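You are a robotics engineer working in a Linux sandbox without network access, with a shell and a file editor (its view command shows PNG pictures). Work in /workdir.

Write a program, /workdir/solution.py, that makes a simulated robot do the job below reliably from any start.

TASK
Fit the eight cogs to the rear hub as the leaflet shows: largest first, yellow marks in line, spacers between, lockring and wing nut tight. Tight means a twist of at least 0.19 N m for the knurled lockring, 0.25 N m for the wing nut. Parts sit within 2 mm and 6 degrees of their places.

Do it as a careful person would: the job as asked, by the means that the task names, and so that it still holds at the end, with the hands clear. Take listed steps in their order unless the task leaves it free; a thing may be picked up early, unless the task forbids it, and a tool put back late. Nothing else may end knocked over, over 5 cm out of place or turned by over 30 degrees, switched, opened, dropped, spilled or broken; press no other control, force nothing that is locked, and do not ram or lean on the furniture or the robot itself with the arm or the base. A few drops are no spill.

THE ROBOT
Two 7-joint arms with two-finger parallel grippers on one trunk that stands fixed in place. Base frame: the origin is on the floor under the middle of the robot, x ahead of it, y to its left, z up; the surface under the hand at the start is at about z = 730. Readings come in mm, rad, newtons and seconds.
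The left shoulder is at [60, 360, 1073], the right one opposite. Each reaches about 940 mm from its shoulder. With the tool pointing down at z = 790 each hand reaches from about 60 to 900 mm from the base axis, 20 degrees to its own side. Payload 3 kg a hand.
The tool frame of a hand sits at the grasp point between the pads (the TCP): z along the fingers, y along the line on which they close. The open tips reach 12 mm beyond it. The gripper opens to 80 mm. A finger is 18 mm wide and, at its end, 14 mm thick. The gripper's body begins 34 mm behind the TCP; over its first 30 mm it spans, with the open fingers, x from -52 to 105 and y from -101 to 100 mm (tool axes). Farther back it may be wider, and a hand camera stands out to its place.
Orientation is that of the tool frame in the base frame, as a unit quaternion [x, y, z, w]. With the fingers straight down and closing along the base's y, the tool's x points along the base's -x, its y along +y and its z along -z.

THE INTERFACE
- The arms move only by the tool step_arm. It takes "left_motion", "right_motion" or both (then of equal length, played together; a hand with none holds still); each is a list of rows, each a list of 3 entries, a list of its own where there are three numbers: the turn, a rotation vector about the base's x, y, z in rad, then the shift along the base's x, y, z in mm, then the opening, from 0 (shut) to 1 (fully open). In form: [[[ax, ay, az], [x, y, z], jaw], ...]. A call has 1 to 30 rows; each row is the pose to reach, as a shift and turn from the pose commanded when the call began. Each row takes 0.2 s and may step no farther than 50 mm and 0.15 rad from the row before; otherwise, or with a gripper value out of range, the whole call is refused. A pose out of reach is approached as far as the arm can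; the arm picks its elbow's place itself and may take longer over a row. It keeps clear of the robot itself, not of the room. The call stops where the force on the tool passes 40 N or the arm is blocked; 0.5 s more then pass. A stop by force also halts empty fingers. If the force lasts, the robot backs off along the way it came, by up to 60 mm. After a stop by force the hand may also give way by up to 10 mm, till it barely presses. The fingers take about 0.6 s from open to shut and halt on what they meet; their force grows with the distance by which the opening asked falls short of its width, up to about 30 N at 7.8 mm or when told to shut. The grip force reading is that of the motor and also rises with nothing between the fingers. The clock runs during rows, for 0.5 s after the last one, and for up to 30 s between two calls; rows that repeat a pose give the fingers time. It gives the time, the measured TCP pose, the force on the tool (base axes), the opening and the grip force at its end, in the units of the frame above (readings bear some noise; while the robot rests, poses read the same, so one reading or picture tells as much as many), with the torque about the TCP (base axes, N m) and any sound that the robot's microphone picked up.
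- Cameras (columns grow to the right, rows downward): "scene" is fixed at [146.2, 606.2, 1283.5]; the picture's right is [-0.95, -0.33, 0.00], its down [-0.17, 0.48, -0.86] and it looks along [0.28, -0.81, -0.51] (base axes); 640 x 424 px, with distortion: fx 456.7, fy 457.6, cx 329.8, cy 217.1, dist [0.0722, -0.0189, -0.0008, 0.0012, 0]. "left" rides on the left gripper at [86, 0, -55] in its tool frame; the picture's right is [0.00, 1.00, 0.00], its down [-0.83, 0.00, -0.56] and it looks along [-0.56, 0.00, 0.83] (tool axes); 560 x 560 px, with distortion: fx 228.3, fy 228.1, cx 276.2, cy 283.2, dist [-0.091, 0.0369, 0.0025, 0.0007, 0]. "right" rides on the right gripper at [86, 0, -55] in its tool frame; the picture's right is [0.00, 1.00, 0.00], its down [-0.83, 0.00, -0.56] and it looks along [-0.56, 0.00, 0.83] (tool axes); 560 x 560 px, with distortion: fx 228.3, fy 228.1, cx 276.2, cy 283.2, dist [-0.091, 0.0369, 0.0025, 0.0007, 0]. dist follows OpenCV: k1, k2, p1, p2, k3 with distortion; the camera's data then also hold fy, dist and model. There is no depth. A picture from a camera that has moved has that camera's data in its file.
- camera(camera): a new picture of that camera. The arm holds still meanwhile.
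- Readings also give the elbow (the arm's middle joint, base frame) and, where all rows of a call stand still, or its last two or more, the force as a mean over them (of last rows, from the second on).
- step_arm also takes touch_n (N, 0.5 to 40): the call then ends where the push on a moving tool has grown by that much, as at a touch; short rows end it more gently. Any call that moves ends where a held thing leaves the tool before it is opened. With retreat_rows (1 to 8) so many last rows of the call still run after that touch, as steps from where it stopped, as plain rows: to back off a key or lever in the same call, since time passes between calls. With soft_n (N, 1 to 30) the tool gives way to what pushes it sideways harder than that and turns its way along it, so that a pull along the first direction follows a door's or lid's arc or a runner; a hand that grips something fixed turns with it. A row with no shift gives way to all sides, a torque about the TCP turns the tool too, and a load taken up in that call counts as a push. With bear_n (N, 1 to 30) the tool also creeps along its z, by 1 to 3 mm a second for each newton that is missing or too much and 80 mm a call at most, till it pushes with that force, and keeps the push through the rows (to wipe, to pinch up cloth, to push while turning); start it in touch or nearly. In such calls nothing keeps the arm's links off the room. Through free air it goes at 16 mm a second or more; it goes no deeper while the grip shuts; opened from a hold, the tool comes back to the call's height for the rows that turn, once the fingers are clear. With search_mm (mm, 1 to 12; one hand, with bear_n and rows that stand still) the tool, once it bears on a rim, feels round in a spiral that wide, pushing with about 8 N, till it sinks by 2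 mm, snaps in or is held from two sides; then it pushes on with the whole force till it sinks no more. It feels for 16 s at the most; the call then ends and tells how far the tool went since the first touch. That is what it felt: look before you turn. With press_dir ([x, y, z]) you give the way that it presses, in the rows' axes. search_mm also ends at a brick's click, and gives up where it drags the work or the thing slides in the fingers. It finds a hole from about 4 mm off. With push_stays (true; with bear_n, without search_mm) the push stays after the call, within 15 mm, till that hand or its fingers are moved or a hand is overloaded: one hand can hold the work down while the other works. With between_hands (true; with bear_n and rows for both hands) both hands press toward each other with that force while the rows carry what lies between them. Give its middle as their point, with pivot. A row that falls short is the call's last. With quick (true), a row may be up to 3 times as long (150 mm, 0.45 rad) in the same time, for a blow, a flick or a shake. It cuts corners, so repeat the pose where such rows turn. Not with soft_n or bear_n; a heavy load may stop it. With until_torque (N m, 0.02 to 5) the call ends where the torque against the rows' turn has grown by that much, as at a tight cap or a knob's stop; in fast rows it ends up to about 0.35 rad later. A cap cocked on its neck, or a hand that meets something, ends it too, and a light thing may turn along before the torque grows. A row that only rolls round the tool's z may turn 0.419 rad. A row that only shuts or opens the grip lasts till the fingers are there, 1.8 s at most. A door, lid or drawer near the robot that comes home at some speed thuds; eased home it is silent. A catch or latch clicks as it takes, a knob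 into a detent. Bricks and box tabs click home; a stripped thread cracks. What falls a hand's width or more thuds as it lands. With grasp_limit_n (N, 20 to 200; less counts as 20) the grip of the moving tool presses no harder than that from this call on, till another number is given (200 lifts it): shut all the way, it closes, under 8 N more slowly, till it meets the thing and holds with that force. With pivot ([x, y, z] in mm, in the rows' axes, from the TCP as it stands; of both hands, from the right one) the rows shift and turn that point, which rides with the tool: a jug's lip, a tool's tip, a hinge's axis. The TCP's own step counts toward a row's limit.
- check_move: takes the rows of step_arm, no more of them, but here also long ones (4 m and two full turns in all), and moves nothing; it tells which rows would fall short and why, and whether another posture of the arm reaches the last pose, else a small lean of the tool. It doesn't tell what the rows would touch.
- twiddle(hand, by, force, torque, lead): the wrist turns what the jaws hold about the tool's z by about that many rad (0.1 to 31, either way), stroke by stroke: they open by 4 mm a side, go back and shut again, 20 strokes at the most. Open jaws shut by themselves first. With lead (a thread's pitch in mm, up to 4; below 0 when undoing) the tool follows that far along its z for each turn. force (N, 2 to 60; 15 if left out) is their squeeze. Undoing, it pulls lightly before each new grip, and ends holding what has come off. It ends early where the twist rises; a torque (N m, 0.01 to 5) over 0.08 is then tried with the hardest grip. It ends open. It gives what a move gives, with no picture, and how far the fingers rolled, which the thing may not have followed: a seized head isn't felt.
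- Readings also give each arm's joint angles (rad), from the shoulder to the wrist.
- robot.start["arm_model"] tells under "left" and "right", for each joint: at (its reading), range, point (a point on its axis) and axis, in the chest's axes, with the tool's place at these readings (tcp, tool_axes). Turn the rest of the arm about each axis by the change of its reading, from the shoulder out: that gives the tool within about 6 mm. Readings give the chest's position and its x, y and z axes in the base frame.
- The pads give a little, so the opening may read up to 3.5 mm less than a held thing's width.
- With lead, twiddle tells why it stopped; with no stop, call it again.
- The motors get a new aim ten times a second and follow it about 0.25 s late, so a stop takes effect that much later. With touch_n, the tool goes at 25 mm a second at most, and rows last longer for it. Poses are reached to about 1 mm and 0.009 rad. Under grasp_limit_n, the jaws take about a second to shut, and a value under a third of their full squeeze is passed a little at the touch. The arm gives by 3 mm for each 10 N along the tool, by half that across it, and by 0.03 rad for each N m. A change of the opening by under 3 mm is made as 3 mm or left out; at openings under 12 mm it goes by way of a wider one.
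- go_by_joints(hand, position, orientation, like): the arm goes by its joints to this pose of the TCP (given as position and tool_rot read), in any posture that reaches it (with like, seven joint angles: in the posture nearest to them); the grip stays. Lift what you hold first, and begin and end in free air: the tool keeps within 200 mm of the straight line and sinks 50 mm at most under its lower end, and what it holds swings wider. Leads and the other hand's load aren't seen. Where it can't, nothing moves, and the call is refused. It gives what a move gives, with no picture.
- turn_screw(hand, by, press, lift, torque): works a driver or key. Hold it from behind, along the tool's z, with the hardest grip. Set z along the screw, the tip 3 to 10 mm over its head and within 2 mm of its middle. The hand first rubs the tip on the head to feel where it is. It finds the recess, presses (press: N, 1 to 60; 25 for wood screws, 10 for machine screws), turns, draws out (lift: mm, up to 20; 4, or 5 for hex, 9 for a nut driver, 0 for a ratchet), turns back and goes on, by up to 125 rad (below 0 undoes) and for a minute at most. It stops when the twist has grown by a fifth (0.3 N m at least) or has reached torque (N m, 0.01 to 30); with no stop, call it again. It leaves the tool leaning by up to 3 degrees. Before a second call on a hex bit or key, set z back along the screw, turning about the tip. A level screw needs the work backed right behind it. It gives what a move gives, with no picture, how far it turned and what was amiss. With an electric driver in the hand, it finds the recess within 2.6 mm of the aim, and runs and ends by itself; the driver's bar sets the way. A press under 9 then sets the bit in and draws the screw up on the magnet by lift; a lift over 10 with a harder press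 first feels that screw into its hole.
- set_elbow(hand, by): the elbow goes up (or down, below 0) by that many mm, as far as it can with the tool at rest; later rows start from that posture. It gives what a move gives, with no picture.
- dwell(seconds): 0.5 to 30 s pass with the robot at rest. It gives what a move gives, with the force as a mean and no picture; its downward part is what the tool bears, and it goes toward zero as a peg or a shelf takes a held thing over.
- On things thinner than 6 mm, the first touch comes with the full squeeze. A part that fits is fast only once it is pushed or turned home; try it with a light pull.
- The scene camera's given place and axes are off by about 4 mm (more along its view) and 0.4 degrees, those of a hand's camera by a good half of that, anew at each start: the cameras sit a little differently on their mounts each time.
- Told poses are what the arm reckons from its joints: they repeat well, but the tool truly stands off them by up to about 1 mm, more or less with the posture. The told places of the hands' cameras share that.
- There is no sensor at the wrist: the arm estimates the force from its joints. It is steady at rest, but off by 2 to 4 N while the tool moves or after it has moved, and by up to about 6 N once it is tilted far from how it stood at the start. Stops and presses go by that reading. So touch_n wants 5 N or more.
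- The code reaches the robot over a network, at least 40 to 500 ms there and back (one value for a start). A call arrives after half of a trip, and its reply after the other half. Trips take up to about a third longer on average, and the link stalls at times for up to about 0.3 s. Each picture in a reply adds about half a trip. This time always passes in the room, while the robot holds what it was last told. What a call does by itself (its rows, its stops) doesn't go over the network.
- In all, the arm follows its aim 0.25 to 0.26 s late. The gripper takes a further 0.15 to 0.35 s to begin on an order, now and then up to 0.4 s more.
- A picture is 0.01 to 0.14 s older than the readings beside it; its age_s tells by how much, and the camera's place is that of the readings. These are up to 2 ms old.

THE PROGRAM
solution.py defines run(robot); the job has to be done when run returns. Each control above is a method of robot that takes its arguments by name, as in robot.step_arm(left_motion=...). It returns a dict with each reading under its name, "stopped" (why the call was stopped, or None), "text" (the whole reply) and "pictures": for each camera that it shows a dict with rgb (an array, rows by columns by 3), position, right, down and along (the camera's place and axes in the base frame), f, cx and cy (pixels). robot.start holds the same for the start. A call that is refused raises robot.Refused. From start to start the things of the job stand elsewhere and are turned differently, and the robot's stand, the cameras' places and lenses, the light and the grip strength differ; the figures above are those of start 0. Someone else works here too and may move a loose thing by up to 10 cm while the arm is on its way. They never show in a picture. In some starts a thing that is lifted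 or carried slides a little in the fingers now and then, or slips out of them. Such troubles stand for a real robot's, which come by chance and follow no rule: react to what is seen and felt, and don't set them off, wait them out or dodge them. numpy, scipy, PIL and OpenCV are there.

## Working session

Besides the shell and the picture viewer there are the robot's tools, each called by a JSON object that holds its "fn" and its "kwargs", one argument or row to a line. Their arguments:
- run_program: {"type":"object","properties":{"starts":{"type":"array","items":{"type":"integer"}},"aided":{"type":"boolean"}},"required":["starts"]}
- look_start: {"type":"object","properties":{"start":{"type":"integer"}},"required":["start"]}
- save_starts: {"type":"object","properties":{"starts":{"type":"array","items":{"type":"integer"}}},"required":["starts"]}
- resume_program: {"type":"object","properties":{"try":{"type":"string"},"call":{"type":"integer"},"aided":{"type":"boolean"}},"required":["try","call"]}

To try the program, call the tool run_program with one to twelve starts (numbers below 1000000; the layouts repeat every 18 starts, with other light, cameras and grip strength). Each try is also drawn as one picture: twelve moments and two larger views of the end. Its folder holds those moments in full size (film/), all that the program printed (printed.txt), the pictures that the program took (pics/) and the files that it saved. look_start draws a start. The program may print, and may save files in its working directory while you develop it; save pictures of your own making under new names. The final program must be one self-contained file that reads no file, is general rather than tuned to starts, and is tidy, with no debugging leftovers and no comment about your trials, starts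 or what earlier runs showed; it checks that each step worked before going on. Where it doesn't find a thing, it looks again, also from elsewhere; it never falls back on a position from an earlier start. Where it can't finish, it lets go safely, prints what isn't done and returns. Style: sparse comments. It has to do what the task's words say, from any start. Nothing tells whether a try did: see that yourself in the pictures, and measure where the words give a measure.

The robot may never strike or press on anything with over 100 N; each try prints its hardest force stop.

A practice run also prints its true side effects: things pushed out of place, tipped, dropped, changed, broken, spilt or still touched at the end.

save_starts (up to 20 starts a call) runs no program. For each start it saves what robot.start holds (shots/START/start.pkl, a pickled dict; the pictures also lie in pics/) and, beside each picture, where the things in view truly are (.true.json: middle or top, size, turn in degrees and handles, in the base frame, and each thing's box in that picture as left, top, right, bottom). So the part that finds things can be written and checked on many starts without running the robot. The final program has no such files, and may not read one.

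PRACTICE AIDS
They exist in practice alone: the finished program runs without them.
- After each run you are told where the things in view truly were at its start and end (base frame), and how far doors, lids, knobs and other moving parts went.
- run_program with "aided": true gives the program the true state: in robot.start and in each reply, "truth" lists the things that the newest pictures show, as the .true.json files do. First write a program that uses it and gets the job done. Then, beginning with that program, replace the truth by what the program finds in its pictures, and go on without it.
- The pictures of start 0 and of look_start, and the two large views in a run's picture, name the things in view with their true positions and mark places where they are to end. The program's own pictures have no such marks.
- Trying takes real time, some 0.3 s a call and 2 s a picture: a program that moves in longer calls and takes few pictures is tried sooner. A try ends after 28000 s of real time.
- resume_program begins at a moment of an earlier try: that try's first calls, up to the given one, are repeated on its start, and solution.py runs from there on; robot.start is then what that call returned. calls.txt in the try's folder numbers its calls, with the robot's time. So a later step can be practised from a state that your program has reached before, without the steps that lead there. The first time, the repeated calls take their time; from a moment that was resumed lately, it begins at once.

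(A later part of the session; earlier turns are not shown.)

```bash
cd /workdir; cat src/c_parts.py; cat dev/plan_a.py dev/plan_0.py
```

```text
# ---------------------------------------------------------------- parts

TABLE = 730.0
MAT = TABLE + 9
BLOCK_TOP = TABLE + 23
FLANGE_TOP = TABLE + 98.5
FIRST_SEAT = TABLE + 105
FREEHUB_TOP = TABLE + 140.5
AXLE_TOP = TABLE + 176.5
OPEN = 80.0
CLEAR = 0.42  # the least quality of a sighting that counts
WORKSPACE = ((200, 800), (-620, 480))
TOOTH = ((0, 1.2, 1.5, 2.0, 2.5, 3.0, 3.5, 4.0, 4.5, 5.0, 5.5, 6.4),
         (1.45, 1.45, 0.8, -0.3, -1.4, -2.27, -2.9, -3.55, -3.9, -4.05, -4.17, -4.25))


class Part:
    """A ring with its origin in the middle. stand and seat: its height on the tray and on the hub."""
    teeth = 0
    holds = ((0, 9.0),)  # lean of the hand, and height of the TCP over the middle
    stroke = 0.0  # of threaded parts: rad to a stroke
    plain = 0.3  # the least quality with which it counts as seen on the hub

    def __init__(self, name, radius, bore, height, colour, stand, seat):
        self.name, self.radius, self.bore, self.height, self.colour = name, radius, bore, height, colour
        self.stand, self.seat = stand, seat
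        self.width, self.splined = 2 * radius, bore > 15
        self.rims = (bore, radius)
        self.face = (bore + radius) / 2
        self.entry = (FREEHUB_TOP if bore > 8 else AXLE_TOP) + height / 2
        self.outline = circle(radius, height / 2, height) + circle(bore, height / 2, height, hole=True)
        if height > 5:
            self.outline += shaft(radius, 2 - height / 2, height / 2 - 1)

    def edges(self, pose):
        return self.outline

    def spins(self, pose):
        """The turns about the upright that a search has to tell apart."""
        return [0]

    def face_on(self, view, pose):
        """The pose, turned about its axis to what the picture shows."""
        return pose

    def looks_right(self, view, pose):
        return view.share(self.colour, pose.place(circle(self.face, self.height / 2).points))

    def lit_inside(self, view, pose):
        """1 if the middle is as light as the face, as with a peg in it; 0 if it is a dark bore."""
        middle, face = (view.lightness(pose.place(circle(r, self.height / 2).points)) for r in (2.5, self.face))
        return np.clip((middle / face - 0.62) / 0.22, 0, 1)

    def quality(self, view, pose):
        edges = self.edges(pose)
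        shape = (agreement(view, edges, pose) + match(view, edges, pose, np.zeros((1, 3)))[0]) / 2
        return shape * min(1.0, 0.2 + self.looks_right(view, pose))

    def guesses(self, views, area, z, fallen):
        spots = ring_spots(views, area, z + self.height / 2, self.rims, self.colour, self.face)
        return [Pose(raised(xy, z)) for xy in spots]

    def grip_yaws(self, pose):
        return pose.yaw + np.arange(0, 360, 15)

    def support(self, pose):
        """What it lies on in the tray, as upright cylinders (middle, radius, top)."""
        return []

    def bulk(self, pose):
        return [(pose.p, self.radius, pose.p[2] + self.height / 2)]


def bearing(view, colour, pose, radii, z, order=1):
    """Turn about the pose's axis toward a patch of colour, and the share of a circle that the patch takes."""
    angles = np.radians(np.arange(0, 360, 3))
    points = pose.place(np.vstack([arc(r, angles, z).points for r in radii]))
    phase = np.tile(np.exp(1j * order * angles), len(radii))
    mean = np.mean(phase * view.shows(colour, points) * view.sees(points))
    return np.degrees(np.angle(mean)) / order, abs(mean)


class Cog(Part):
    """x runs along the yellow mark."""

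    def __init__(self, teeth, seat):
        radius, pitch = 6.35 / np.sin(np.pi / teeth), 2 * np.pi / teeth
        super().__init__(f'{teeth}-tooth cog', radius + 1.45, 16.5, 1.6, STEEL, TABLE + 32, seat)
        self.teeth, self.width = teeth, 2 * self.radius * np.cos(np.radians(10))
        self.rims, self.face = (16.5,), 19.0
        self.holds = ((0, -8.8),) if self.width > OPEN else ((34, 7.5),) if seat < FREEHUB_TOP - 7 else ((0, 8.3),)

        def rim(a):
            return radius + np.interp(abs(wrap(a - np.pi / 2, pitch)) * radius, *TOOTH)
        flank = np.array([0.5, 1.75, 2.2, 2.7, 3.3, 4.2, 5.2]) / radius
        flank = np.hstack([-flank[::-1], flank, pitch / 2])
        splines = np.arange(9)[:, None] * 40.0
        self.outline = (arc(rim, (np.pi / 2 + np.arange(teeth)[:, None] * pitch + flank).ravel(), 0.8, 1.6)
                        + arc(16, np.radians(splines + [-3, 3]).ravel(), 0.8, 1.6, hole=True)
                        + arc(17, np.radians(splines + [14, 20, 26]).ravel(), 0.8, 1.6, hole=True))
        self.outline.points[:, :2] *= 1.025  # bright steel looks a little larger than it is

    def spins(self, pose):
        return np.arange(-3, 4) * 360 / self.teeth / 7

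    def yellowness(self, view, pose):
        """How yellow the face is toward each tooth's turn, against the rest of it."""
        angles = np.arange(self.teeth) * 2 * np.pi / self.teeth
        points = pose.place(np.vstack([arc(r, angles, 0.8).points for r in np.linspace(18, self.radius - 6.5, 4)]))
        green = view.tints(points)[:, 1].reshape(4, -1)
        return ((green - np.median(green)) * view.sees(points).reshape(4, -1)).mean(0)

    def face_on(self, view, pose):
        yellow = self.yellowness(view, pose)
        return Pose(pose.p, pose.R @ turn(Z, yellow.argmax() * 360 / self.teeth)) if yellow.max() > 0.15 else pose

    def grip_yaws(self, pose):
        return pose.yaw + np.arange(0, 360, 10 if self.width > OPEN else 20)

    def support(self, pose):
        return [(pose.p, 20, pose.p[2] - 1), (pose.p, 15, pose.p[2] + 5)]


class Spacer(Part):
    """On the tray, x runs along the bar that it lies on."""

    def __init__(self, number, seat):
        super().__init__(f'spacer {number}', 21, 17.5, 3, RED, TABLE + 26.5, seat)
        self.holds = ((34, 7.5),) if seat < FREEHUB_TOP - 7 else ((0, 7.8),)

    def face_on(self, view, pose):
        return Pose(pose.p, pose.R @ turn(Z, bearing(view, WOOD, pose, (9, 12), -1.5, 2)[0]))

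    def support(self, pose):
        return [(p, 7, pose.p[2] - 1.5) for p in pose.place(lattice((-17, -6, 6, 17), [0], [0]))]


class Lockring(Part):
    """Once it is tight, the pads slide on its knurl, and off it in a long stroke."""
    holds = ((0, 9.5),)
    stroke, late_stroke, clear, lowest, twist, running = 4.6, 1.45, 52, TABLE + 153.7, 0.2, {}


class Sleeve(Part):
    """It stands, or it lies with x up."""
    holds = ((20, 10.0), (34, 10.0), (50, 10.0), (0, 9.0))
    ends = np.radians(np.arange(-70, 71, 10))
    on_side = arc(9, ends, 9) + arc(9, ends, -9) + shaft(9, -8, 8) + shaft(9, -7, 7)

    def edges(self, pose):
        return self.on_side if toppled(pose) else self.outline

    def spins(self, pose):
        return np.arange(0, 180, 10) if toppled(pose) else [0]

    def looks_right(self, view, pose):
        if toppled(pose):
            back = pose.place(np.vstack([arc(9, self.ends[3:-3], z).points for z in (-4, 0, 4)]))
            shading = np.linalg.norm(sample(view.grain, view.project(back)[None])[0], axis=1) * view.sees(back)
            return view.share(STEEL, back) * min(shading.mean() / 0.55, 1) ** 2 - 0.3
        on_tray = pose.p[2] < BLOCK_TOP + 12
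        return super().looks_right(view, pose) - on_tray * self.lit_inside(view, pose)

    def guesses(self, views, area, z, fallen):
        spots = ring_spots(views, area, z, (9.5, 10.5), STEEL, 4.0) if fallen else []
        return super().guesses(views, area, z, fallen) + [Pose(raised(xy, z), turn(Y, -90)) for xy in spots]

    def grip_yaws(self, pose):
        return heading(pose.R[:, 2]) + np.array([0, 180]) if toppled(pose) else super().grip_yaws(pose)


class Washer(Part):
    holds = ((0, 4.0), (20, 5.0))
    plain = 0.56  # the top of the sleeve looks much like it

    def looks_right(self, view, pose):
        steel = super().looks_right(view, pose)
        if abs(pose.p[2] - MAT) < 4:
            return steel - view.share(WOOD, pose.place(circle(2.5, 1).points))
        return steel * (self.lit_inside(view, pose) if abs(pose.p[2] - self.stand) < 4 else 1)

    def support(self, pose):
        return [(pose.p, 7, pose.p[2] + 5)]


class WingNut(Part):
    """x runs along the wings."""
    holds = ((0, 8.5), (20, 11.0), (34, 11.0))
    stroke, late_stroke, clear, lowest, twist = np.pi, np.pi, 68, TABLE + 177, 0.36
    running = {'rate': 0.15, 'until_torque': 0.42}

    def face_on(self, view, pose):
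        return Pose(pose.p, pose.R @ turn(Z, bearing(view, BRASS, pose, (15, 18, 21, 24), 9, 2)[0]))

    def grip_yaws(self, pose):
        return pose.yaw + np.array([0, 180])

    def bulk(self, pose):
        return [(p, 10, pose.p[2] + 16) for p in pose.place(lattice((-18, 0, 18), [0], [0]))]


def toppled(pose):
    return lean(pose.R) > 60


def askew(pose):
    return 6 < lean(pose.R) <= 60


COGS = [Cog(teeth, FIRST_SEAT + 4.6 * k) for k, teeth in enumerate((21, 19, 17, 16, 15, 14, 13, 12))]
SPACERS = [Spacer(k + 1, FIRST_SEAT + 2.3 + 4.6 * k) for k in range(7)]
LOCKRING = Lockring('lockring', 20.3, 10.2, 14, STEEL, MAT + 7, TABLE + 142)
SLEEVE = Sleeve('sleeve', 9, 5.1, 18, STEEL, MAT + 9, TABLE + 151.5)
WASHER = Washer('washer', 11, 5.2, 2, STEEL, TABLE + 22, TABLE + 161.5)
NUT = WingNut('wing nut', 10, 5, 12, BRASS, MAT + 6, TABLE + 168.5)
ORDER = [part for pair in zip(COGS, SPACERS) for part in pair] + [COGS[-1], LOCKRING, SLEEVE, WASHER, NUT]

# the hub's frame: origin on top of the freehub, x toward its yellow stripe
BLOCK = join([line(raised(a, BLOCK_TOP - FREEHUB_TOP), raised(b, BLOCK_TOP - FREEHUB_TOP), 28) for a, b in
              (((-45, -56), (-45, 56)), ((45, -56), (45, 56)), ((-41, 60), (41, 60)), ((-41, -60), (41, -60)))])
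SPINDLE = (circle(14.25, 0, 10, hole=True) + circle(16.6, 0, 30) + circle(8, 2.5, 10) + shaft(17, -30, -1)
           + circle(4.3, AXLE_TOP - FREEHUB_TOP) + circle(4.3, AXLE_TOP - FREEHUB_TOP) + shaft(5, 4, 34))
HUB = BLOCK + SPINDLE + circle(29, FLANGE_TOP - FREEHUB_TOP, 3)


# ---------------------------------------------------------------- finding things

def around(p, reach):
    return (int(p[0] - reach), int(p[0] + reach)), (int(p[1] - reach), int(p[1] + reach))


def overlap(area, other, margin=0):
    return tuple((max(a, c - margin), min(b, d + margin)) for (a, b), (c, d) in zip(area, other))


def plan(view, area, z):
    """The picture redrawn from above at height z, one pixel to the millimetre, and where it is valid."""
    xs, ys = np.meshgrid(*(np.arange(*side, dtype=np.float32) for side in area), indexing='ij')
    uv = view.project(np.dstack([xs, ys, np.full_like(xs, z)]))
    return sample(view.tone, uv, cv2.INTER_CUBIC), cv2.erode(sample(view.free, uv), np.ones((5, 5)))


def ring_map(views, area, z, rims, colour=None, face=0.0):
    """How well circles at height z, with a colour at the radius face, fit round each point of an area."""
    steps = span(int(max(*rims, face)) + 3, 1.0)
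    offset = steps + 1j * steps[:, None]

    def band(radii):
        weight = sum(np.exp(-0.5 * ((abs(offset) - r) / 0.7) ** 2) for r in radii)
        return (weight / weight.sum()).astype(np.float32)
    want = (band(rims) * np.exp(2j * np.angle(offset))).astype(np.complex64)
    field = seen = painted = 0
    for view in views:
        tone, valid = plan(view, area, z)
        field += edge_field(tone) * valid[..., None]
        seen += valid
        painted += valid if colour is None else valid * (colour_of(tint(tone) - view.mat) == colour)
    count = np.maximum(cv2.filter2D(seen, -1, band(rims)) + 0.3, 1)
    edges = cv2.filter2D(field[..., 0], -1, want.real) + cv2.filter2D(field[..., 1], -1, want.imag)
    return edges / count * np.minimum(0.1 + cv2.filter2D(painted, -1, band([face])) / count, 1)


def peaks(score, area, count, floor):
    tops = np.argwhere((score == cv2.dilate(score, np.ones((11, 11)))) & (score > floor))
    return tops[np.argsort(-score[tuple(tops.T)])][:count] + [area[0][0], area[1][0]]


def in_sight(view, p, radius):
    return view.sees(p + circle(radius).points).mean()


def best_view(views, p, radius):
    return max(views, key=lambda view: in_sight(view, p, radius) ** 2 / np.linalg.norm(view.pose.p - p))


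def pin_down(view, part, pose, reach=3.0):
    """How well a part shows near a guess at the right height, and its pose."""
    axis = Z if toppled(pose) else pose.R[:, 2]
    turns = [Pose(pose.p, turn(axis, spin) @ pose.R) for spin in part.spins(pose)]
    pose = hunt([view], part.edges(pose), turns, lattice(span(reach, 1), span(reach, 1), [0]))
    play = 2 * askew(pose)
    pose = fit([view], part.edges(pose), pose, (3, 3, play, play, play, 5 if len(turns) > 1 else 0))
    pose = part.face_on(view, pose)
    return part.quality(view, pose), pose


def tumbled(views, part, groups, shifts):
    """Quality and pose of a ring at any slope, from two views. Each group of guesses gets its own try."""
    found = []
    for guesses in groups:
        turns = [Pose(pose.p, pose.R @ turn(Z, spin)) for pose in guesses for spin in part.spins(pose)]
        pose = hunt(views, part.outline, turns, shifts)
        pose = fit(views, part.outline, pose, (2, 2, 3, 6, 6, 4 * bool(part.teeth)), (4, 3, 3, 2, 2, 1.5, 1.5))
        weights = np.array([in_sight(view, pose.p, part.radius) * max(unit(view.pose.p - pose.p) @ pose.R[:, 2], 0.05)
                            for view in views])
        quality = weights @ [part.quality(view, pose) for view in views] / max(weights.sum(), 0.8)
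        found.append((quality, part.face_on(views[weights.argmax()], pose)))
    return max(found, key=lambda sighting: sighting[0])


def leaning(views, part, p):
    """A ring that leans on something near p."""
    up = np.mean([view.pose.p for view in views], 0) - p
    slopes = ((12, 0), (22, -15), (22, 15), (32, -15), (32, 15))
    groups = [[Pose(p, sloping(side + off, angle)) for angle, off in slopes] for side in range(0, 360, 60)]
    shifts = lattice(span(1.5, 1.5), span(1.5, 1.5), span(13.5, 3)) @ [X, Y, up / up[2]]
    return tumbled(views, part, [[Pose(p)], *groups], shifts)


def hanging(views, part, hub):
    """A ring round the axle that lies on the freehub, or hangs over its edge."""
    def hung(side, angle):
        out = min(part.bore * np.cos(np.radians(angle)) - 5, 0.6 * angle) * turn(Z, side)[:, 0]
        return Pose(raised(hub.p + out, part.entry - angle / 9), sloping(side, angle) @ hub.R)
    groups = [[hung(side + off, angle) for angle in (0, 10, 20, 30, 39, 48) for off in (-15, 0, 15)]
              for side in range(0, 360, 45)]
    return tumbled(views, part, groups, lattice(*[span(1.2, 1.2)] * 3))


@lru_cache(maxsize=8)
def ring_spots(views, area, z, rims, colour, face):
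    return peaks(ring_map(views, area, z, rims, colour, face), area, 10, 0.12)


def sightings(views, part, area, fallen):
    """Quality and pose of whatever looks like the part, on its stand or fallen onto something."""
    heights = {part.stand} | {floor + part.height / 2 for floor in (MAT, TABLE, BLOCK_TOP) if fallen}
    guesses = [(best_view(views, pose.p, part.radius), pose)
               for z in heights for pose in part.guesses(tuple(views), area, z, fallen)]
    found = [pin_down(view, part, pose) for view, pose in guesses if in_sight(view, pose.p, part.radius) > 0.55]
    if fallen and part.splined and len(views) > 1:
        aslant = [leaning(views, part, pose.p) for pose in part.guesses(tuple(views), area, MAT + 14, fallen)[:7]]
        found += [(quality - 0.04, pose) for quality, pose in aslant if askew(pose) or pose.p[2] > part.stand + 4]
    return found


def allot(claims):
    """Settle claims of (quality, part, pose) so that each spot goes to one part."""
    spots, table = [], {}
    for quality, part, pose in sorted(claims, key=lambda claim: -claim[0]):
        same = [k for k, (p, radius) in enumerate(spots) if apart(p, pose.p) < (12 if askew(pose) else radius)]
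        if not same:
            spots.append((pose.p, 12 if askew(pose) else max(part.radius, 14)))
        table.setdefault((ORDER.index(part), same[0] if same else len(spots) - 1), (quality, pose))
    worth = np.zeros((len(ORDER), len(spots)))
    for cell, (quality, _) in table.items():
        worth[cell] = quality - CLEAR / 2
    return {ORDER[cell[0]]: table[cell] for cell in zip(*linear_sum_assignment(-worth)) if cell in table}


def hub_spot(views, area):
    score = sum(ring_map(views, area, z, rims) for z, rims in
                ((FLANGE_TOP, (29,)), (FREEHUB_TOP, (14.25, 16.75)), (AXLE_TOP, (4.3,)), (TABLE + 47, (29,))))
    return raised(peaks(score, area, 1, -np.inf)[0], FREEHUB_TOP)


def hub_edges(mounted, coarse=False):
    edges = HUB if coarse else SPINDLE
    return join([edges] + [part.outline.lifted(part.seat - FREEHUB_TOP) for part in mounted[-3:]
                           if coarse or part.seat > FREEHUB_TOP])


def hub_solids(hub, mounted):
    fixed = [(29, TABLE + 44, TABLE + 47), (11, TABLE + 47, FLANGE_TOP), (29, FLANGE_TOP - 3, FLANGE_TOP),
             (16.5, FLANGE_TOP, FREEHUB_TOP), (4.9, FREEHUB_TOP, AXLE_TOP - 0.5)]
    fitted = [(part.radius - (3 if part.teeth else 0), part.seat - part.height / 2, part.seat + part.height / 2)
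              for part in mounted]
    return [(hub.p, *solid) for solid in fixed + fitted]


def mat_area(views):
    blue = 0
    for view in views:
        tone, valid = plan(view, WORKSPACE, MAT)
        blue += valid * (colour_of(tint(tone) - view.mat) == BLUE)
    patches, labels = cv2.connectedComponents(cv2.morphologyEx(np.uint8(blue > 0.5), cv2.MORPH_OPEN, np.ones((9, 9))))
    if patches < 2:
        return WORKSPACE
    inside = np.argwhere(labels == 1 + np.bincount(labels.ravel())[1:].argmax()) + [WORKSPACE[0][0], WORKSPACE[1][0]]
    return tuple(map(tuple, np.percentile(inside, (0.2, 99.8), axis=0).T.astype(int).tolist()))


def leaflet_foot(views, mat):
    """For places along y, the x at which the bare table behind the mat ends."""
    (_, edge), (first, last) = mat
    area = ((edge + 12, edge + 150), (first, last))
    covered = 0
    for view in views:
        tone, valid = plan(view, area, TABLE)
        covered += valid * np.where(colour_of(tint(tone) - view.mat) == WOOD, -1, 1)
    covered = cv2.blur(np.float32(covered >= 0), (15, 9)) > 0.6
    covered[-1] = True
    foot = cv2.erode(np.float32(covered.argmax(0))[None], np.ones((1, 41)))[0]
    return np.arange(first, last), edge + 10 + foot


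def mat_tint(views, centre):
    points = np.vstack([raised(centre, MAT) + circle(radius).points for radius in (75, 90, 105)])
    return np.median(np.vstack([view.tints(points)[view.sees(points) > 0] for view in views]), 0)
def setup(n, robot):
    _S['limit'] = 420
    plan_ = {0: (COGS[7], 'hub'), 1: (COGS[4], 'hub'), 2: (SPACERS[0], 'hub'), 3: (COGS[2], 'hub'), 4: (COGS[1], 'hub'), 5: (COGS[6], 'carry'), 6: (COGS[5], 'lift'),
             8: (SPACERS[0], 'lift'), 9: (COGS[3], 'carry'), 10: (LOCKRING, 'hub'), 11: (COGS[2], 'lift')}
    if n == 7: _S['only'] = [LOCKRING, SLEEVE, WASHER, NUT]; _S['limit'] = 600; return
    part, mode = plan_[n]
    _S['only'], _S['drop'] = [part], {part: mode}
    if part.splined: part.seat = FIRST_SEAT + (part.height - 1.6) / 2
```

```bash
cd /workdir; cat src/b_vision.py; cat dev/exp8.py; cat dev/strokes.py dev/sm
```

```text
# ---------------------------------------------------------------- pictures

BLUE, STEEL, WOOD, YELLOW, RED, BRASS = range(6)
# log(red / blue) and greenness of each colour, less those of the mat
TINTS = np.array([(0, 0.05), (0.47, 0.08), (1.05, 0.2), (2.2, 2.0), (1.3, -1.1), (1.45, 0.9)], np.float32)


class View:
    """A picture with the pose of its camera."""

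    def __init__(self, picture, pose, rgb=None):
        self.picture, self.pose = picture, pose
        self.rgb = picture['rgb'] if rgb is None else rgb
        self.free = np.ones(self.rgb.shape[:2], np.float32)
        self.solids = []
        self.mat = np.zeros(2)

    def project(self, points):
        lens = self.picture
        k1, k2, p1, p2, k3 = lens['dist']
        q = ((points - self.pose.p) @ self.pose.R).astype(np.float32)
        depth = np.maximum(q[..., 2], 1.0)
        x, y = np.clip(q[..., 0] / depth, -3, 3), np.clip(q[..., 1] / depth, -3, 3)
        r2 = x * x + y * y
        gain = 1 + r2 * (k1 + r2 * (k2 + r2 * k3))
        u = lens['f'] * (x * gain + 2 * p1 * x * y + p2 * (r2 + 2 * x * x)) + lens['cx'] - 0.5
        v = lens['fy'] * (y * gain + p1 * (r2 + 2 * y * y) + 2 * p2 * x * y) + lens['cy'] - 0.5
        return np.stack([u, v], -1).astype(np.float32)

    @cached_property
    def tone(self):
        return cv2.GaussianBlur(np.sqrt(self.rgb.astype(np.float32) * 255), (0, 0), 0.7)

    @cached_property
    def grain(self):
        return edge_field(self.tone)

    def sees(self, points):
        """1 where neither the frame, the hand nor a known upright cylinder hides a point."""
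        seen = sample(self.free, self.project(points)[None])[0] > 0.99
        ray = self.pose.p - points
        level = ray[:, :2]
        for centre, radius, low, high in self.solids:
            first, last = (np.clip((z - points[:, 2]) / ray[:, 2], 0, 1) for z in (low, high))
            offset = centre[:2] - points[:, :2]
            t = np.clip((offset * level).sum(1) / ((level * level).sum(1) + 1e-9), first, last)
            gap = np.linalg.norm(offset - t[:, None] * level, axis=1)
            seen &= (gap > radius - 0.3) | (points[:, 2] > high - 0.3)
        return seen.astype(np.float32)

    def blank(self, shape, hole=None):
        """Leave out what lies behind a convex shape, but for a hole through it."""
        cover = np.ones_like(self.free)
        for points, value in ((shape, 0), (hole, 1)):
            if points is not None:
                cv2.fillConvexPoly(cover, cv2.convexHull(np.round(self.project(points)).astype(np.int32)), value)
        self.free *= cover

    def tints(self, points):
        return tint(sample(self.tone, self.project(points)[None]))[0]

    def lightness(self, points):
        return np.median(sample(self.tone, self.project(points)[None])[0].mean(1)) + 1

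    def shows(self, colour, points):
        """For each point, whether it has that colour."""
        return colour_of(self.tints(points) - self.mat) == colour

    def share(self, colour, points):
        seen = self.sees(points)
        return float(self.shows(colour, points) @ seen / max(seen.sum(), 0.25 * len(seen)))


def tint(tone):
    red, green, blue = np.moveaxis(np.log(tone * tone / 255 + 3), -1, 0)
    return np.stack([red - blue, 3 * (green - (red + blue) / 2)], -1)


def colour_of(tints):
    return np.argmin([((tints - known) ** 2).sum(-1) for known in TINTS], 0)


def sample(image, uv, how=cv2.INTER_LINEAR):
    uv = np.asarray(uv, np.float32)
    return cv2.remap(image, uv[..., 0], uv[..., 1], how, borderMode=cv2.BORDER_CONSTANT)


def edge_field(tone, floor=4.0):
    """Edge direction as a doubled angle, near length 1 on any clear edge."""
    gx, gy = cv2.Sobel(tone, -1, 1, 0, scale=0.125), cv2.Sobel(tone, -1, 0, 1, scale=0.125)
    xx, yy, xy = (cv2.GaussianBlur(np.einsum('ijk,ijk->ij', a, b), (0, 0), 0.8)
                  for a, b in ((gx, gx), (gy, gy), (gx, gy)))
    return np.dstack([xx - yy, 2 * xy]) / (xx + yy + floor ** 2)[..., None]


class Outline:
    """Edges of a model: points, tangents (material on the left), the wall under each, and round shafts."""

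    def __init__(self, points, tangents, wall=0.0, shafts=()):
        self.points, self.tangents, self.shafts = points, tangents, tuple(shafts)
        self.wall = np.zeros(len(points)) + wall

    def __add__(self, other):
        return Outline(np.vstack([self.points, other.points]), np.vstack([self.tangents, other.tangents]),
                       np.hstack([self.wall, other.wall]), self.shafts + other.shafts)

    def thinned(self, count):
        step = 1 + len(self.points) // count
        return Outline(self.points[::step], self.tangents[::step], self.wall[::step], self.shafts)

    def lifted(self, by):
        return Outline(self.points + by * Z, self.tangents, self.wall,
                       [(radius, low + by, high + by) for radius, low, high in self.shafts])

    def at(self, pose, view):
        whole, eye = self, pose.inverse().place(view.pose.p)
        for (radius, low, high), side in product(self.shafts, (-1, 1)):
            graze = np.degrees(np.arccos(min(radius / np.hypot(eye[0], eye[1]), 1)))
            foot = turn(Z, heading(eye) + side * graze)[:, 0] * radius
            whole += line(foot + low * Z, foot + high * Z, int(high - low) // 2 + 2)
        return Outline(pose.place(whole.points), whole.tangents @ pose.R.T, whole.wall)


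def join(outlines):
    return sum(outlines[1:], outlines[0])


def shaft(radius, low, high):
    return Outline(np.zeros((0, 3)), np.zeros((0, 3)), shafts=[(radius, low, high)])


def arc(radius, angles, z=0.0, wall=0.0, hole=False):
    """Edge at radius(angle), or at a fixed radius, round the z axis."""
    def point(a):
        r = radius(a) if callable(radius) else radius
        return np.stack([r * np.cos(a), r * np.sin(a), z + 0 * a], -1)
    return Outline(point(angles), unit(point(angles + 1e-4) - point(angles - 1e-4)) * (-1 if hole else 1), wall)


def circle(radius, z=0.0, wall=0.0, hole=False):
    return arc(radius, np.linspace(0, 2 * np.pi, int(16 + 2.5 * radius), endpoint=False), z, wall, hole)


def line(a, b, count, wall=0.0):
    a, b = np.array(a, float), np.array(b, float)
    return Outline(np.linspace(a, b, count), np.tile(unit(b - a), (count, 1)), wall)


def trace(view, outline, up):
    """Where an outline lies in a picture: pixels, normals and how far each can be trusted."""
    uv = view.project(outline.points)
    along = unit(view.project(outline.points + 0.3 * outline.tangents) - uv)
    sight = view.pose.p - outline.points
    facing = np.maximum((np.cross(outline.tangents, up) * sight).sum(1), 0)
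    wall = facing * outline.wall * view.picture['f'] / (sight * sight).sum(1)
    trust = 1 / (1 + (wall / 0.5) ** 2) + 0.4 * np.clip((wall - 3) / 2, 0, 1)
    return uv, np.stack([along[:, 1], -along[:, 0]], 1), trust * view.sees(outline.points)


def doubled(normal):
    return np.stack([normal[:, 0] ** 2 - normal[:, 1] ** 2, 2 * normal[:, 0] * normal[:, 1]], 1)


def match(view, outline, pose, shifts):
    """For each shift of the pose, how much of the outline lies near edges of the right direction."""
    placed = outline.at(pose, view)
    _, normal, trust = trace(view, placed, pose.R[:, 2])
    found = sample(view.grain, view.project(placed.points + shifts[:, None]))
    return np.einsum('snk,nk->s', found, doubled(normal) * trust[:, None]) / max(trust.sum(), 0.2 * len(trust))


def hunt(views, outline, poses, shifts):
    """The best of all shifts of all poses."""
    sparse = outline.thinned(150)
    scores = np.array([sum(match(view, sparse, pose, shifts) for view in views) for pose in poses])
    i, k = np.unravel_index(scores.argmax(), scores.shape)
    return poses[i].moved(shifts[k])


def nearest_edges(view, uv, normal, reach):
    steps = span(reach + 1, 0.25)
    across = np.stack([-normal[:, 1], normal[:, 0]], 1)
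    profile = sum(sample(view.tone, (uv + k * across)[:, None] + steps[:, None] * normal[:, None], cv2.INTER_CUBIC)
                  for k in (-0.7, 0, 0.7)) / 3
    slope = np.linalg.norm(profile[:, 4:] - profile[:, :-4], axis=2)
    before, here, after = slope[:, :-2], slope[:, 1:-1], slope[:, 2:]
    steps = steps[3:-3]
    peaks = np.where((here >= before) & (here > after), here, 0)
    best = np.arange(len(uv)), np.argmax(peaks * np.exp(-0.5 * (steps / reach) ** 2), 1)
    bend = np.minimum(before[best] - 2 * here[best] + after[best], -1e-6)
    return steps[best[1]] + 0.25 * np.clip(0.5 * (before[best] - after[best]) / bend, -1, 1), peaks[best]


def agreement(view, outline, pose):
    """The share of the outline that lies right on edges of the picture."""
    uv, normal, trust = trace(view, outline.at(pose, view), pose.R[:, 2])
    gap, _ = nearest_edges(view, uv, normal, 1.5)
    along = np.clip(1.5 * (sample(view.grain, uv[None])[0] * doubled(normal)).sum(1), 0, 1)
    return float(trust @ (along * np.exp(-(gap / 0.8) ** 2)) / max(trust.sum(), 0.2 * len(trust)))


def fit(views, outline, pose, slack, reaches=(3, 2, 1.5, 1.5)):
    """Pull a pose onto the edges. slack: how far it may be off in x, y, z (mm) and about them (degrees)."""
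    slack = np.array(slack, float) + 1e-4
    gone = np.zeros(6)
    for reach in reaches:
        slopes, gaps, weights = [], [], []
        for view in views:
            placed = outline.at(pose, view)
            moves = list(np.eye(3)) + [np.radians(np.cross(axis, placed.points - pose.p)) for axis in np.eye(3)]
            uv, normal, trust = trace(view, placed, pose.R[:, 2])
            gap, strength = nearest_edges(view, uv, normal, reach)
            slopes.append(np.stack([((view.project(placed.points + 0.2 * move) - uv) * normal).sum(1) / 0.2
                                    for move in moves], 1))
            gaps.append(gap)
            weights.append(trust * np.minimum(strength / 10, 1) ** 2)
        slopes, gaps, weights = np.vstack(slopes), np.hstack(gaps), np.hstack(weights)
        step = np.zeros(6)
        for power in (1, 1, 2, 2, 2):
            weighed = slopes.T * (weights / (1 + ((gaps - slopes @ step) / (0.3 * reach)) ** 2) ** power)
            step = np.linalg.solve(weighed @ slopes + np.diag(slack ** -2), weighed @ gaps - gone / slack ** 2)
        gone += step
        pose = Pose(pose.p + step[:3], Rotation.from_rotvec(np.radians(step[3:])).as_matrix() @ pose.R)
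    return pose


def finger_outline(width):
    edges = []
    for side in (-1, 1):
        def at(x, y, z):
            return x, side * (width / 2 + y), z
        edges += [line(at(8.75, 9.4, -4), at(8.75, 9.4, 9), 24), line(at(8.75, 14.6, -4), at(8.75, 14.6, 9), 12),
                  line(at(8.75, 10.2, 10), at(8.75, 13.8, 10), 10), line(at(8.75, 17, -7), at(8.75, 26, -20.2), 12),
                  line(at(7, 8.5, -5.5), at(-7, 8.5, -5.5), 24)]
    return join(edges)


class Eye:
    """A hand camera, set right on its mount by the look of the hand's own fingers."""

    def __init__(self, picture, tool):
        axes = np.array([picture['right'], picture['down'], picture['along']], float).T
        self.told = self.mount = tool.inverse() @ Pose(picture['position'], Rotation.from_matrix(axes).as_matrix())
        self.mat = np.zeros(2)

    def calibrate(self, pictures, width):
        view = View(pictures[0], self.told, np.mean([p['rgb'] for p in pictures], 0))
        fingers = finger_outline(width)
        shifts = lattice(span(6, 0.75), span(6, 0.75), span(12, 1.5)) @ self.told.R.T
        seen = fit([view], fingers, hunt([view], fingers, [Pose([0, 0, 0])], shifts), (9, 9, 9, 0, 0, 0))
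        self.mount = self.told.moved(-seen.p)

    def view(self, picture, tool, width):
        view = View(picture, tool @ self.mount)
        view.mat = self.mat
        view.free[:4] = view.free[-4:] = view.free[:, :4] = view.free[:, -4:] = 0
        shapes = [lattice((-25, 25), span(100, 25), (-36, -60))]
        for side in (-1, 1):
            tip, neck, knee = (lattice((-9.5, 9.5), side * (width / 2 + np.array(y)), z) for y, z in
                               (((-0.5, 15.5), (-6.5, 11)), ((8, 17), (-5,)), ((14, 28), (-21, -36))))
            shapes += [tip, np.vstack([neck, knee])]
        for shape in shapes:
            view.blank(tool.place(shape))
        return view
MORE = ['nip_up', 'lies_on_top']
_chk = Job.see_on_hub
def _chk2(self, arm, part):
    q = [0]; f = part.quality
    part.quality = lambda v, p: q.append((f(v, p), p)) or q[-1][0]
    try: r = _chk(self, arm, part)
    finally: del part.quality
    print('CHECK', part.name, '%.2f dz %.1f' % (q[-1][0], q[-1][1].p[2] - part.seat), _true(part, q[-1][1].p)); return r
Job.see_on_hub = _chk2
_hang = hanging
def hanging(views, part, hub):
    q, p = _hang(views, part, hub); print('HANG %.2f' % q, _fmt(p), 'side %.0f' % heading(p.R[:, 2]), 'true', _true(part, p.p)); return q, p
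_ih = Job.in_hand
def _ih2(self, view, part, guess, tool):
    r = _ih(self, view, part, guess, tool)
    if r is not None and part.teeth:
        y = part.yellowness(view, r); print('YELLOW', y.argmax(), '%.2f %.2f' % (y.max(), y[0]))
    return r
Job.in_hand = _ih2
#PLAN
_lu = Job.line_up
def _lu2(self, arm, part, held):
    mode = _S.get('drop', {}).pop(part, None)
    if mode is None: return _lu(self, arm, part, held)
    rng = np.random.default_rng(_S['layout'] * 31 + ORDER.index(part) + _S.get('seed', 0))
    start = arm.tool
    goal = over_hub(arm, part, held, self.hub, AXLE_TOP + 18 + part.height / 2)
    back = goal.moved(70 * behind(goal.R))
    if mode == 'hub':
        self.go(arm, back)
        arm.reach(goal.moved(rng.uniform(3, 11) * turn(Z, rng.uniform(0, 360))[:, 0]), 15)
    elif mode == 'lift':
        arm.reach(arm.tool.moved(rng.uniform(5, 50) * Z + rng.uniform(0, 7) * turn(Z, rng.uniform(0, 360))[:, 0]))
    else:
        t = rng.uniform(0.1, 1.0)
        self.go(arm, Pose(raised(start.p + t * (back.p - start.p), goal.p[2]), goal.R))
    arm.grip(OPEN); arm.grip(0)
    print('DROPPED', mode, part.name, 'hub', self.hub.p, _true(part, (arm.tool @ held).p)); raise Setback('dropped on purpose')
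Job.line_up = _lu2
class _Only(list):
    def append(self, part):
        if part in _S.get('only', ORDER): list.append(self, part)
_i0 = Job.__init__
def _i1(self, robot): _i0(self, robot); self.mounted = _Only()
Job.__init__ = _i1
import re,glob,sys,numpy as np
for d in sorted(x for r in sys.argv[1:] for x in glob.glob(f'/workdir/runs/{r}*')):
    out=[];on=False;feel=''
    for l in open(d+'/log.txt'):
        if 'search_mm' in l: feel='T' if 'sank' not in l and 'stopped' not in l else 's'
        if '> screw_down' in l: on=True; name='L' if 'lockring' in l else 'N'; rows=[]; f=feel; continue
        if on and re.search(r'[<!] screw_down',l):
            on=False; a=np.array(rows); shut=a[a[:,4]>5]
            if len(shut)==0: continue
            off=np.hypot(*(a[:,:2]-np.median(a[:,:2],0)).T).max()
            out.append(f'{name}{f} z {a[0,2]:.1f}>{a[-1,2]:.1f} min {a[:,2].min():.1f} w {shut[:,3].min():.1f}-{shut[:,3].max():.1f} off {off:.1f}')
        m=re.search(r'\. [lr] step \d+ (\S+) (\S+) (\S+) y\S+ t\S+ w (\S+) g (\S+)',l)
        if on and m: rows.append([float(x) for x in m.groups()])
    print(d.split('/')[-1],' | '.join(out))
#!/usr/bin/env python3
# compact summary of runs: only what is out of the ordinary
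import sys,re,glob
for f in sys.argv[1:]:
  for d in sorted(glob.glob(f'/workdir/runs/{f}*')):
    out=[]; tw=[]; part=''; real=''
    for l in open(d+'/log.txt'):
        l=re.sub(r' +',' ',l.strip())
        m=re.match(r'(\S+) #(\d+) (.*)',l)
        if not m:
            if 'Error' in l: out.append('\n  '+l[:150])
            continue
        t,c,r=m.groups()
        if r.startswith('====='): part=re.match(r'=+ (.*) real',r)[1].replace('-tooth cog','T').replace('spacer ','s')
        elif r.startswith('real'): real=r
        elif r.startswith('< let_go'): tw.append(r.split()[2].replace('0.','.'))
        elif r.startswith('CHECK'):
            k=re.match(r'CHECK (.*) (\S+) dz (\S+) (.*)',r)
            if tw or float(k[2])<0.45 or abs(float(k[3]))>2.5 and not (part=='21T' and float(k[3])>8):
                out.append(f"{part}:{k[2][1:]}/{k[3]}"+(' tw '+' '.join(tw[-4:])+f' n{len(tw)}' if tw else '')); tw=[]
        elif r.startswith('! mount') or 'REFUSED' in r or r.startswith('Not ') or 'not seen clearly' in r: out.append(f'\n  [{t} #{c} {part} {r[:90]}]')
        elif 'passed its limit' in r: out.append(f'[#{c} {part} FORCE]')
        elif 'heard' in r: out.append(f'[#{c} {re.search("heard: [a-z ]*",r)[0]}]')
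        elif r.startswith('< deep_enough False'): out.append(f'[#{c} {part} shallow]')
        elif r.startswith('> search') and '[]' not in r: out.append(f'[#{c} {part} search]')
        elif r=='end': out.append(f'END {t}s {real}')
    print(d.split('/')[-1],' '.join(out))
```

```bash
cd /workdir; dev/mk dev/plan_a.py
```

```text
1717 solution.py
```

{"fn": "run_program", "kwargs": {
  "starts": [7],
  "aided": true
}}

```text
start 7: the program ran to its end; ended at 427 s after 189 calls; force stops 0; side effects: none; picture: runs/036_start7/film.png
truly, at the start (base frame, mm): twenty-one tooth cog middle [545.0, 200.0, 762.0], turned -80.0 degrees; cog spacer middle [650.0, -140.0, 756.0], turned -90.0 degrees; nineteen tooth cog middle [440.0, 295.0, 762.0], turned -115.0 degrees; cog spacer middle [650.0, -220.0, 756.0], turned -90.0 degrees; seventeen tooth cog middle [660.0, 200.0, 762.0], turned -60.0 degrees; cog spacer middle [650.0, -300.0, 756.0], turned -90.0 degrees; sixteen tooth cog middle [660.0, 305.0, 762.0], turned -105.0 degrees; cog spacer middle [575.0, -180.0, 756.0], turned -90.0 degrees; fifteen tooth cog middle [432.0, 185.0, 762.0], turned -90.0 degrees; cog spacer middle [575.0, -260.0, 756.0], turned -90.0 degrees; fourteen tooth cog middle [545.0, 310.0, 762.0], turned -70.0 degrees; cog spacer middle [575.0, -340.0, 756.0], turned -90.0 degrees; thirteen tooth cog middle [660.0, 105.0, 762.0], turned -125.0 degrees; cog spacer middle [500.0, -140.0, 756.0], turned -90.0 degrees; twelve tooth cog middle [545.0, 97.0, 762.0], turned -75.0 degrees; axle sleeve middle [658.0, -40.0, 748.0], turned -79.0 degrees
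truly, at the end (base frame, mm): twenty-one tooth cog middle [545.0, 200.0, 762.0], turned -80.0 degrees; cog spacer middle [650.0, -140.0, 756.0], turned -90.0 degrees; nineteen tooth cog middle [440.0, 295.0, 762.0], turned -115.0 degrees; cog spacer middle [650.0, -220.0, 756.0], turned -90.0 degrees; seventeen tooth cog middle [660.0, 200.0, 762.0], turned -60.0 degrees; cog spacer middle [650.0, -300.0, 756.0], turned -90.0 degrees; sixteen tooth cog middle [660.0, 305.0, 762.0], turned -105.0 degrees; cog spacer middle [575.0, -180.0, 756.0], turned -90.0 degrees; fifteen tooth cog middle [432.0, 185.0, 762.0], turned -90.0 degrees; cog spacer middle [575.0, -260.0, 756.0], turned -90.0 degrees; fourteen tooth cog middle [545.0, 310.0, 762.0], turned -70.0 degrees; cog spacer middle [575.0, -340.0, 756.0], turned -90.0 degrees; thirteen tooth cog middle [660.0, 105.0, 762.0], turned -125.0 degrees; cog spacer middle [500.0, -140.0, 756.0], turned -90.0 degrees; twelve tooth cog middle [545.0, 97.0, 762.0], turned -75.0 degrees; axle sleeve middle [580.0, -14.0, 881.0], turned 158.0 degrees
```

```bash
cd /workdir; python3 dev/strokes.py 036; dev/sm 036; grep -n "tight" runs/036_start7/printed.txt runs/036_start7/log.txt | head; dev/lg runs/036_start7 30 110 170 | head -150
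```

```text
036_start7 LT z 887.9>884.2 min 883.3 w 39.8-40.0 off 1.2 | Ns z 916.4>909.3 min 909.3 w 19.0-19.5 off 1.8
036_start7 lockring:.68/-0.0 tw .01 .27 .27 .46 n13 wing nut:.54/0.3 tw .10 -.01 .78 .97 n15 END 427.3s real 1175
runs/036_start7/log.txt:130: 152.3 #67     lockring: tight at 0.36 N m
runs/036_start7/log.txt:364: 411.4 #179     wing nut: tight at 0.88 N mawk: fatal: cannot open file `/workdir/runs/runs/036_start7/log.txt' for reading: No such file or directory
```

```bash
cd /workdir; dev/lg 036_start7 30 75 190 | head -120
```

```text
 49.1 #30 . l 11 580.4 -14.9 889.0 y0.0 t0.2 w 39.8 g 27.4 F [-2.5, 1.0, -0.1] Tz -0.03 q7 0.7 {touch_n: 8} 
 50.1 #31 . l 2 580.8 -14.9 889.2 y0.0 t0.2 w 39.8 g 26.2 F [-5.0, 0.8, -1.2] Tz 0.0 q7 0.7 
 67.3 #32 . l 3 580.5 -14.9 888.7 y-4.1 t1.1 w 39.8 g 26.8 F [-2.2, -1.4, 8.2] Tz -0.04 q7 0.7 FEEL [-0.6, 0.1, -0.5]]
 67.3 #32 < deep_enough True P(579.3 -14.2 879.2 y-4.1 l1.1)
 67.3 #32 > screw_down left lockring P(1.4 0.6 9.5 y180.0 l180.0)
 70.3 #33 . l 12 580.3 -14.6 887.9 y116.2 t1.0 w 39.8 g 26.5 F [-3.8, -0.2, 7.2] Tz 0.04 q7 -3.2 
 72.3 #34 . l 3 580.2 -14.6 887.9 y116.2 t0.9 w 51.8 g 0.1 F [-0.2, -1.2, 0.9] Tz 0.04 q7 -3.2 
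 72.3 #34 < let_go 0.00
 73.1 #35 . l 1 580.4 -14.0 885.2 y116.2 t0.1 w 51.8 g 0.1 F [-0.2, 0.0, 0.4] Tz 0.1 q7 -3.2 
 76.3 #36 . l 13 581.0 -14.0 888.3 y20.0 t0.1 w 51.8 g 0.1 F [-0.7, -0.3, 1.0] Tz -0.06 q7 1.1 
 79.9 #37 . l 13 579.8 -14.0 887.5 y118.2 t0.1 w 39.8 g 27.5 F [-4.3, -0.6, 1.2] Tz -0.08 q7 -3.1 
 81.5 #38 . l 3 581.3 -14.2 888.8 y118.7 t0.2 w 51.8 g 0.0 F [0.3, 0.4, 1.3] Tz -0.1 q7 -3.1 
 81.5 #38 < let_go 0.02
 84.7 #39 . l 13 580.9 -14.0 887.2 y22.6 t0.3 w 51.8 g 0.1 F [-0.3, -1.1, 0.7] Tz -0.02 q7 1.1 
 88.3 #40 . l 13 579.8 -14.0 886.4 y119.1 t0.1 w 39.8 g 27.6 F [0.6, -3.0, 1.7] Tz -0.07 q7 -3.1 
 89.9 #41 . l 3 580.3 -13.8 886.8 y119.1 t0.1 w 51.8 g 0.1 F [0.0, 0.3, 1.2] Tz -0.03 q7 -3.1 
 89.9 #41 < let_go -0.04
 93.0 #42 . l 13 580.4 -14.0 887.0 y23.3 t0.3 w 51.8 g 0.1 F [0.3, 1.1, 0.4] Tz -0.09 q7 1.1 
 96.8 #43 . l 13 579.9 -14.0 886.5 y118.8 t0.1 w 40.0 g 28.1 F [-2.4, -2.8, 0.9] Tz -0.07 q7 -3.1 
 98.2 #44 . l 3 580.2 -13.8 886.6 y119.3 t0.1 w 52.0 g 0.0 F [-0.4, -1.1, 1.1] Tz -0.08 q7 -3.1 
 98.2 #44 < let_go 0.01
 101.5 #45 . l 13 580.5 -14.2 886.4 y23.1 t0.2 w 52.0 g 0.1 F [0.0, -0.3, 1.7] Tz -0.03 q7 1.1 
 105.1 #46 . l 13 580.1 -14.0 885.9 y119.3 t0.2 w 39.8 g 28.4 F [-1.4, -3.2, 2.0] Tz -0.06 q7 -3.1 
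 106.7 #47 . l 3 580.3 -13.9 886.2 y119.3 t0.2 w 51.8 g 0.1 F [0.4, -0.2, 1.0] Tz -0.08 q7 -3.1 
 106.7 #47 < let_go 0.02
 109.8 #48 . l 13 580.5 -14.3 885.9 y23.4 t0.4 w 51.8 g 0.0 F [-0.1, -0.5, 1.4] Tz -0.16 q7 1.1 
 113.4 #49 . l 13 580.0 -14.3 885.2 y118.9 t0.1 w 39.8 g 27.8 F [-2.0, -2.9, 0.7] Tz -0.12 q7 -3.1 
 115.4 #50 . l 3 580.6 -13.8 885.4 y119.3 t0.1 w 51.8 g 0.0 F [0.3, 0.1, 2.1] Tz 0.0 q7 -3.1 
 115.4 #50 < let_go -0.12
 118.8 #51 . l 13 581.1 -14.0 885.1 y23.1 t0.1 w 51.8 g 0.1 F [-0.2, 0.5, 2.1] Tz 0.01 q7 1.1 
 122.4 #52 . l 13 579.6 -13.6 884.3 y119.0 t0.2 w 39.8 g 28.1 F [-3.2, 0.9, 1.9] Tz -0.02 q7 -3.1 
 124.4 #53 . l 3 579.6 -13.6 884.3 y118.8 t0.3 w 51.8 g 0.1 F [0.5, 0.8, 1.4] Tz -0.03 q7 -3.1 
 124.4 #53 < let_go 0.01
 127.6 #54 . l 13 580.1 -13.7 885.1 y23.4 t0.3 w 51.8 g 0.0 F [-0.8, -1.4, 1.1] Tz -0.14 q7 1.1 
 130.1 #55 . l 7 579.7 -15.0 884.1 y-108.2 t0.2 w 39.8 g 28.1 F [-1.1, -1.5, 1.3] Tz -0.07 q7 -1.0 
 131.7 #56 . l 3 580.4 -14.6 885.0 y-108.2 t0.2 w 51.8 g 0.0 F [0.0, 0.8, 2.0] Tz -0.01 q7 -1.0 
 131.7 #56 < let_go -0.06
 133.7 #57 . l 5 580.1 -14.5 884.8 y168.6 t0.3 w 39.8 g 27.8 F [-0.8, -2.6, 2.2] Tz -0.09 q7 -2.3 
 135.3 #58 . l 3 580.1 -14.6 884.8 y168.6 t0.3 w 51.8 g 0.1 F [0.2, -1.5, 2.2] Tz -0.05 q7 -2.3 
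 135.3 #58 < let_go -0.04
 137.1 #59 . l 4 580.2 -14.7 884.6 y101.0 t0.2 w 39.8 g 27.9 F [0.7, -0.7, 0.9] Tz -0.01 q7 -3.4 
 138.4 #60 . l 3 580.2 -14.7 884.6 y101.0 t0.2 w 51.8 g 0.1 F [0.7, -0.2, 0.9] Tz -0.02 q7 -3.4 
 138.4 #60 < let_go 0.01
 141.6 #61 . l 13 580.4 -14.2 884.4 y5.2 t0.4 w 51.8 g 0.2 F [0.0, 1.3, 1.4] Tz 0.05 q7 0.8 
 143.4 #62 . l 5 580.2 -13.9 883.4 y-77.9 t0.2 w 40.0 g 27.7 F [-2.9, -1.2, 2.4] Tz 0.32 q7 -0.5 
 145.0 #63 . l 3 580.2 -13.9 883.3 y-78.4 t0.2 w 51.8 g 0.1 F [0.4, -0.7, 0.2] Tz 0.05 q7 -0.5 
 145.0 #63 < let_go 0.27
 145.0 #63 > nip_up left lockring
 147.1 #64 . l 6 580.4 -13.8 883.9 y-89.7 t0.2 w 40.0 g 27.7 F [0.1, -0.6, 3.4] Tz 0.35 q7 -0.7 
 148.5 #65 . l 3 580.4 -13.8 883.9 y-89.7 t0.2 w 52.0 g 0.0 F [-0.1, -0.8, 3.4] Tz 0.08 q7 -0.7 
 148.5 #65 < let_go 0.27
 150.7 #66 . l 6 580.4 -13.5 883.9 y-100.6 t0.3 w 39.8 g 28.1 F [-0.1, -0.6, 2.3] Tz 0.45 q7 -0.9 
 152.3 #67 . l 3 580.6 -13.9 884.2 y-101.6 t0.3 w 51.8 g 0.0 F [-0.3, -0.3, 1.3] Tz -0.01 q7 -0.9 
 152.3 #67 < let_go 0.46
 152.3 #67 lockring: tight at 0.36 N m
 152.3 #67 < nip_up True
 152.3 #67 < screw_down None
 153.3 #68 . l 2 580.7 -13.8 934.2 y-101.4 t0.1 w 51.8 g 0.2 F [-0.6, 0.6, -0.1] Tz 0.04 q7 -0.9 
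 153.3 #68 > is_on lockring
 153.3 #68 > see_on_hub left lockring
 157.8 #69 . l 20 580.1 86.9 947.8 y55.0 t27.4 w 79.8 g 0.1 F [-1.3, 0.9, 0.6] Tz 0.05 q7 0.9 
 159.4 #70 . l 5 580.3 109.9 950.1 y89.8 t34.1 w 79.8 g 0.0 F [-0.4, -0.2, 0.4] Tz -0.09 q7 1.3 
 160.8 #71 . l 4 580.3 110.6 896.9 y89.6 t34.0 w 79.8 g 0.0 F [-0.4, 0.2, 1.5] Tz -0.06 q7 1.2 
 160.8 #72 < spot_hub True P(580.2 -14.5 870.5 y-179.6 l0.0) agree 0.39
 160.8 #72 CHECK lockring 0.68 dz -0.0 []
 160.8 #72 < see_on_hub P(580.3 -14.5 872.0 y-179.6 l0.0)
 160.8 #72 < is_on True
 160.8 #72 ========= sleeve real 432
 162.3 #73 . l 2 580.0 110.7 950.2 y89.7 t33.9 w 79.8 g 0.1 F [-0.8, -0.7, -0.3] Tz 0.04 q7 1.3 
 164.1 #74 . l 6 580.3 251.6 979.3 y89.6 t34.0 w 79.8 g 0.0 F [-1.9, -0.3, 1.3] Tz 0.0 q7 1.1 
 166.1 #75 . r 7 658.7 -38.1 949.7 y30.2 t19.9 w 33.2 g 0.0 F [1.2, -2.0, -0.4] Tz -0.11 q7 -0.0 
```

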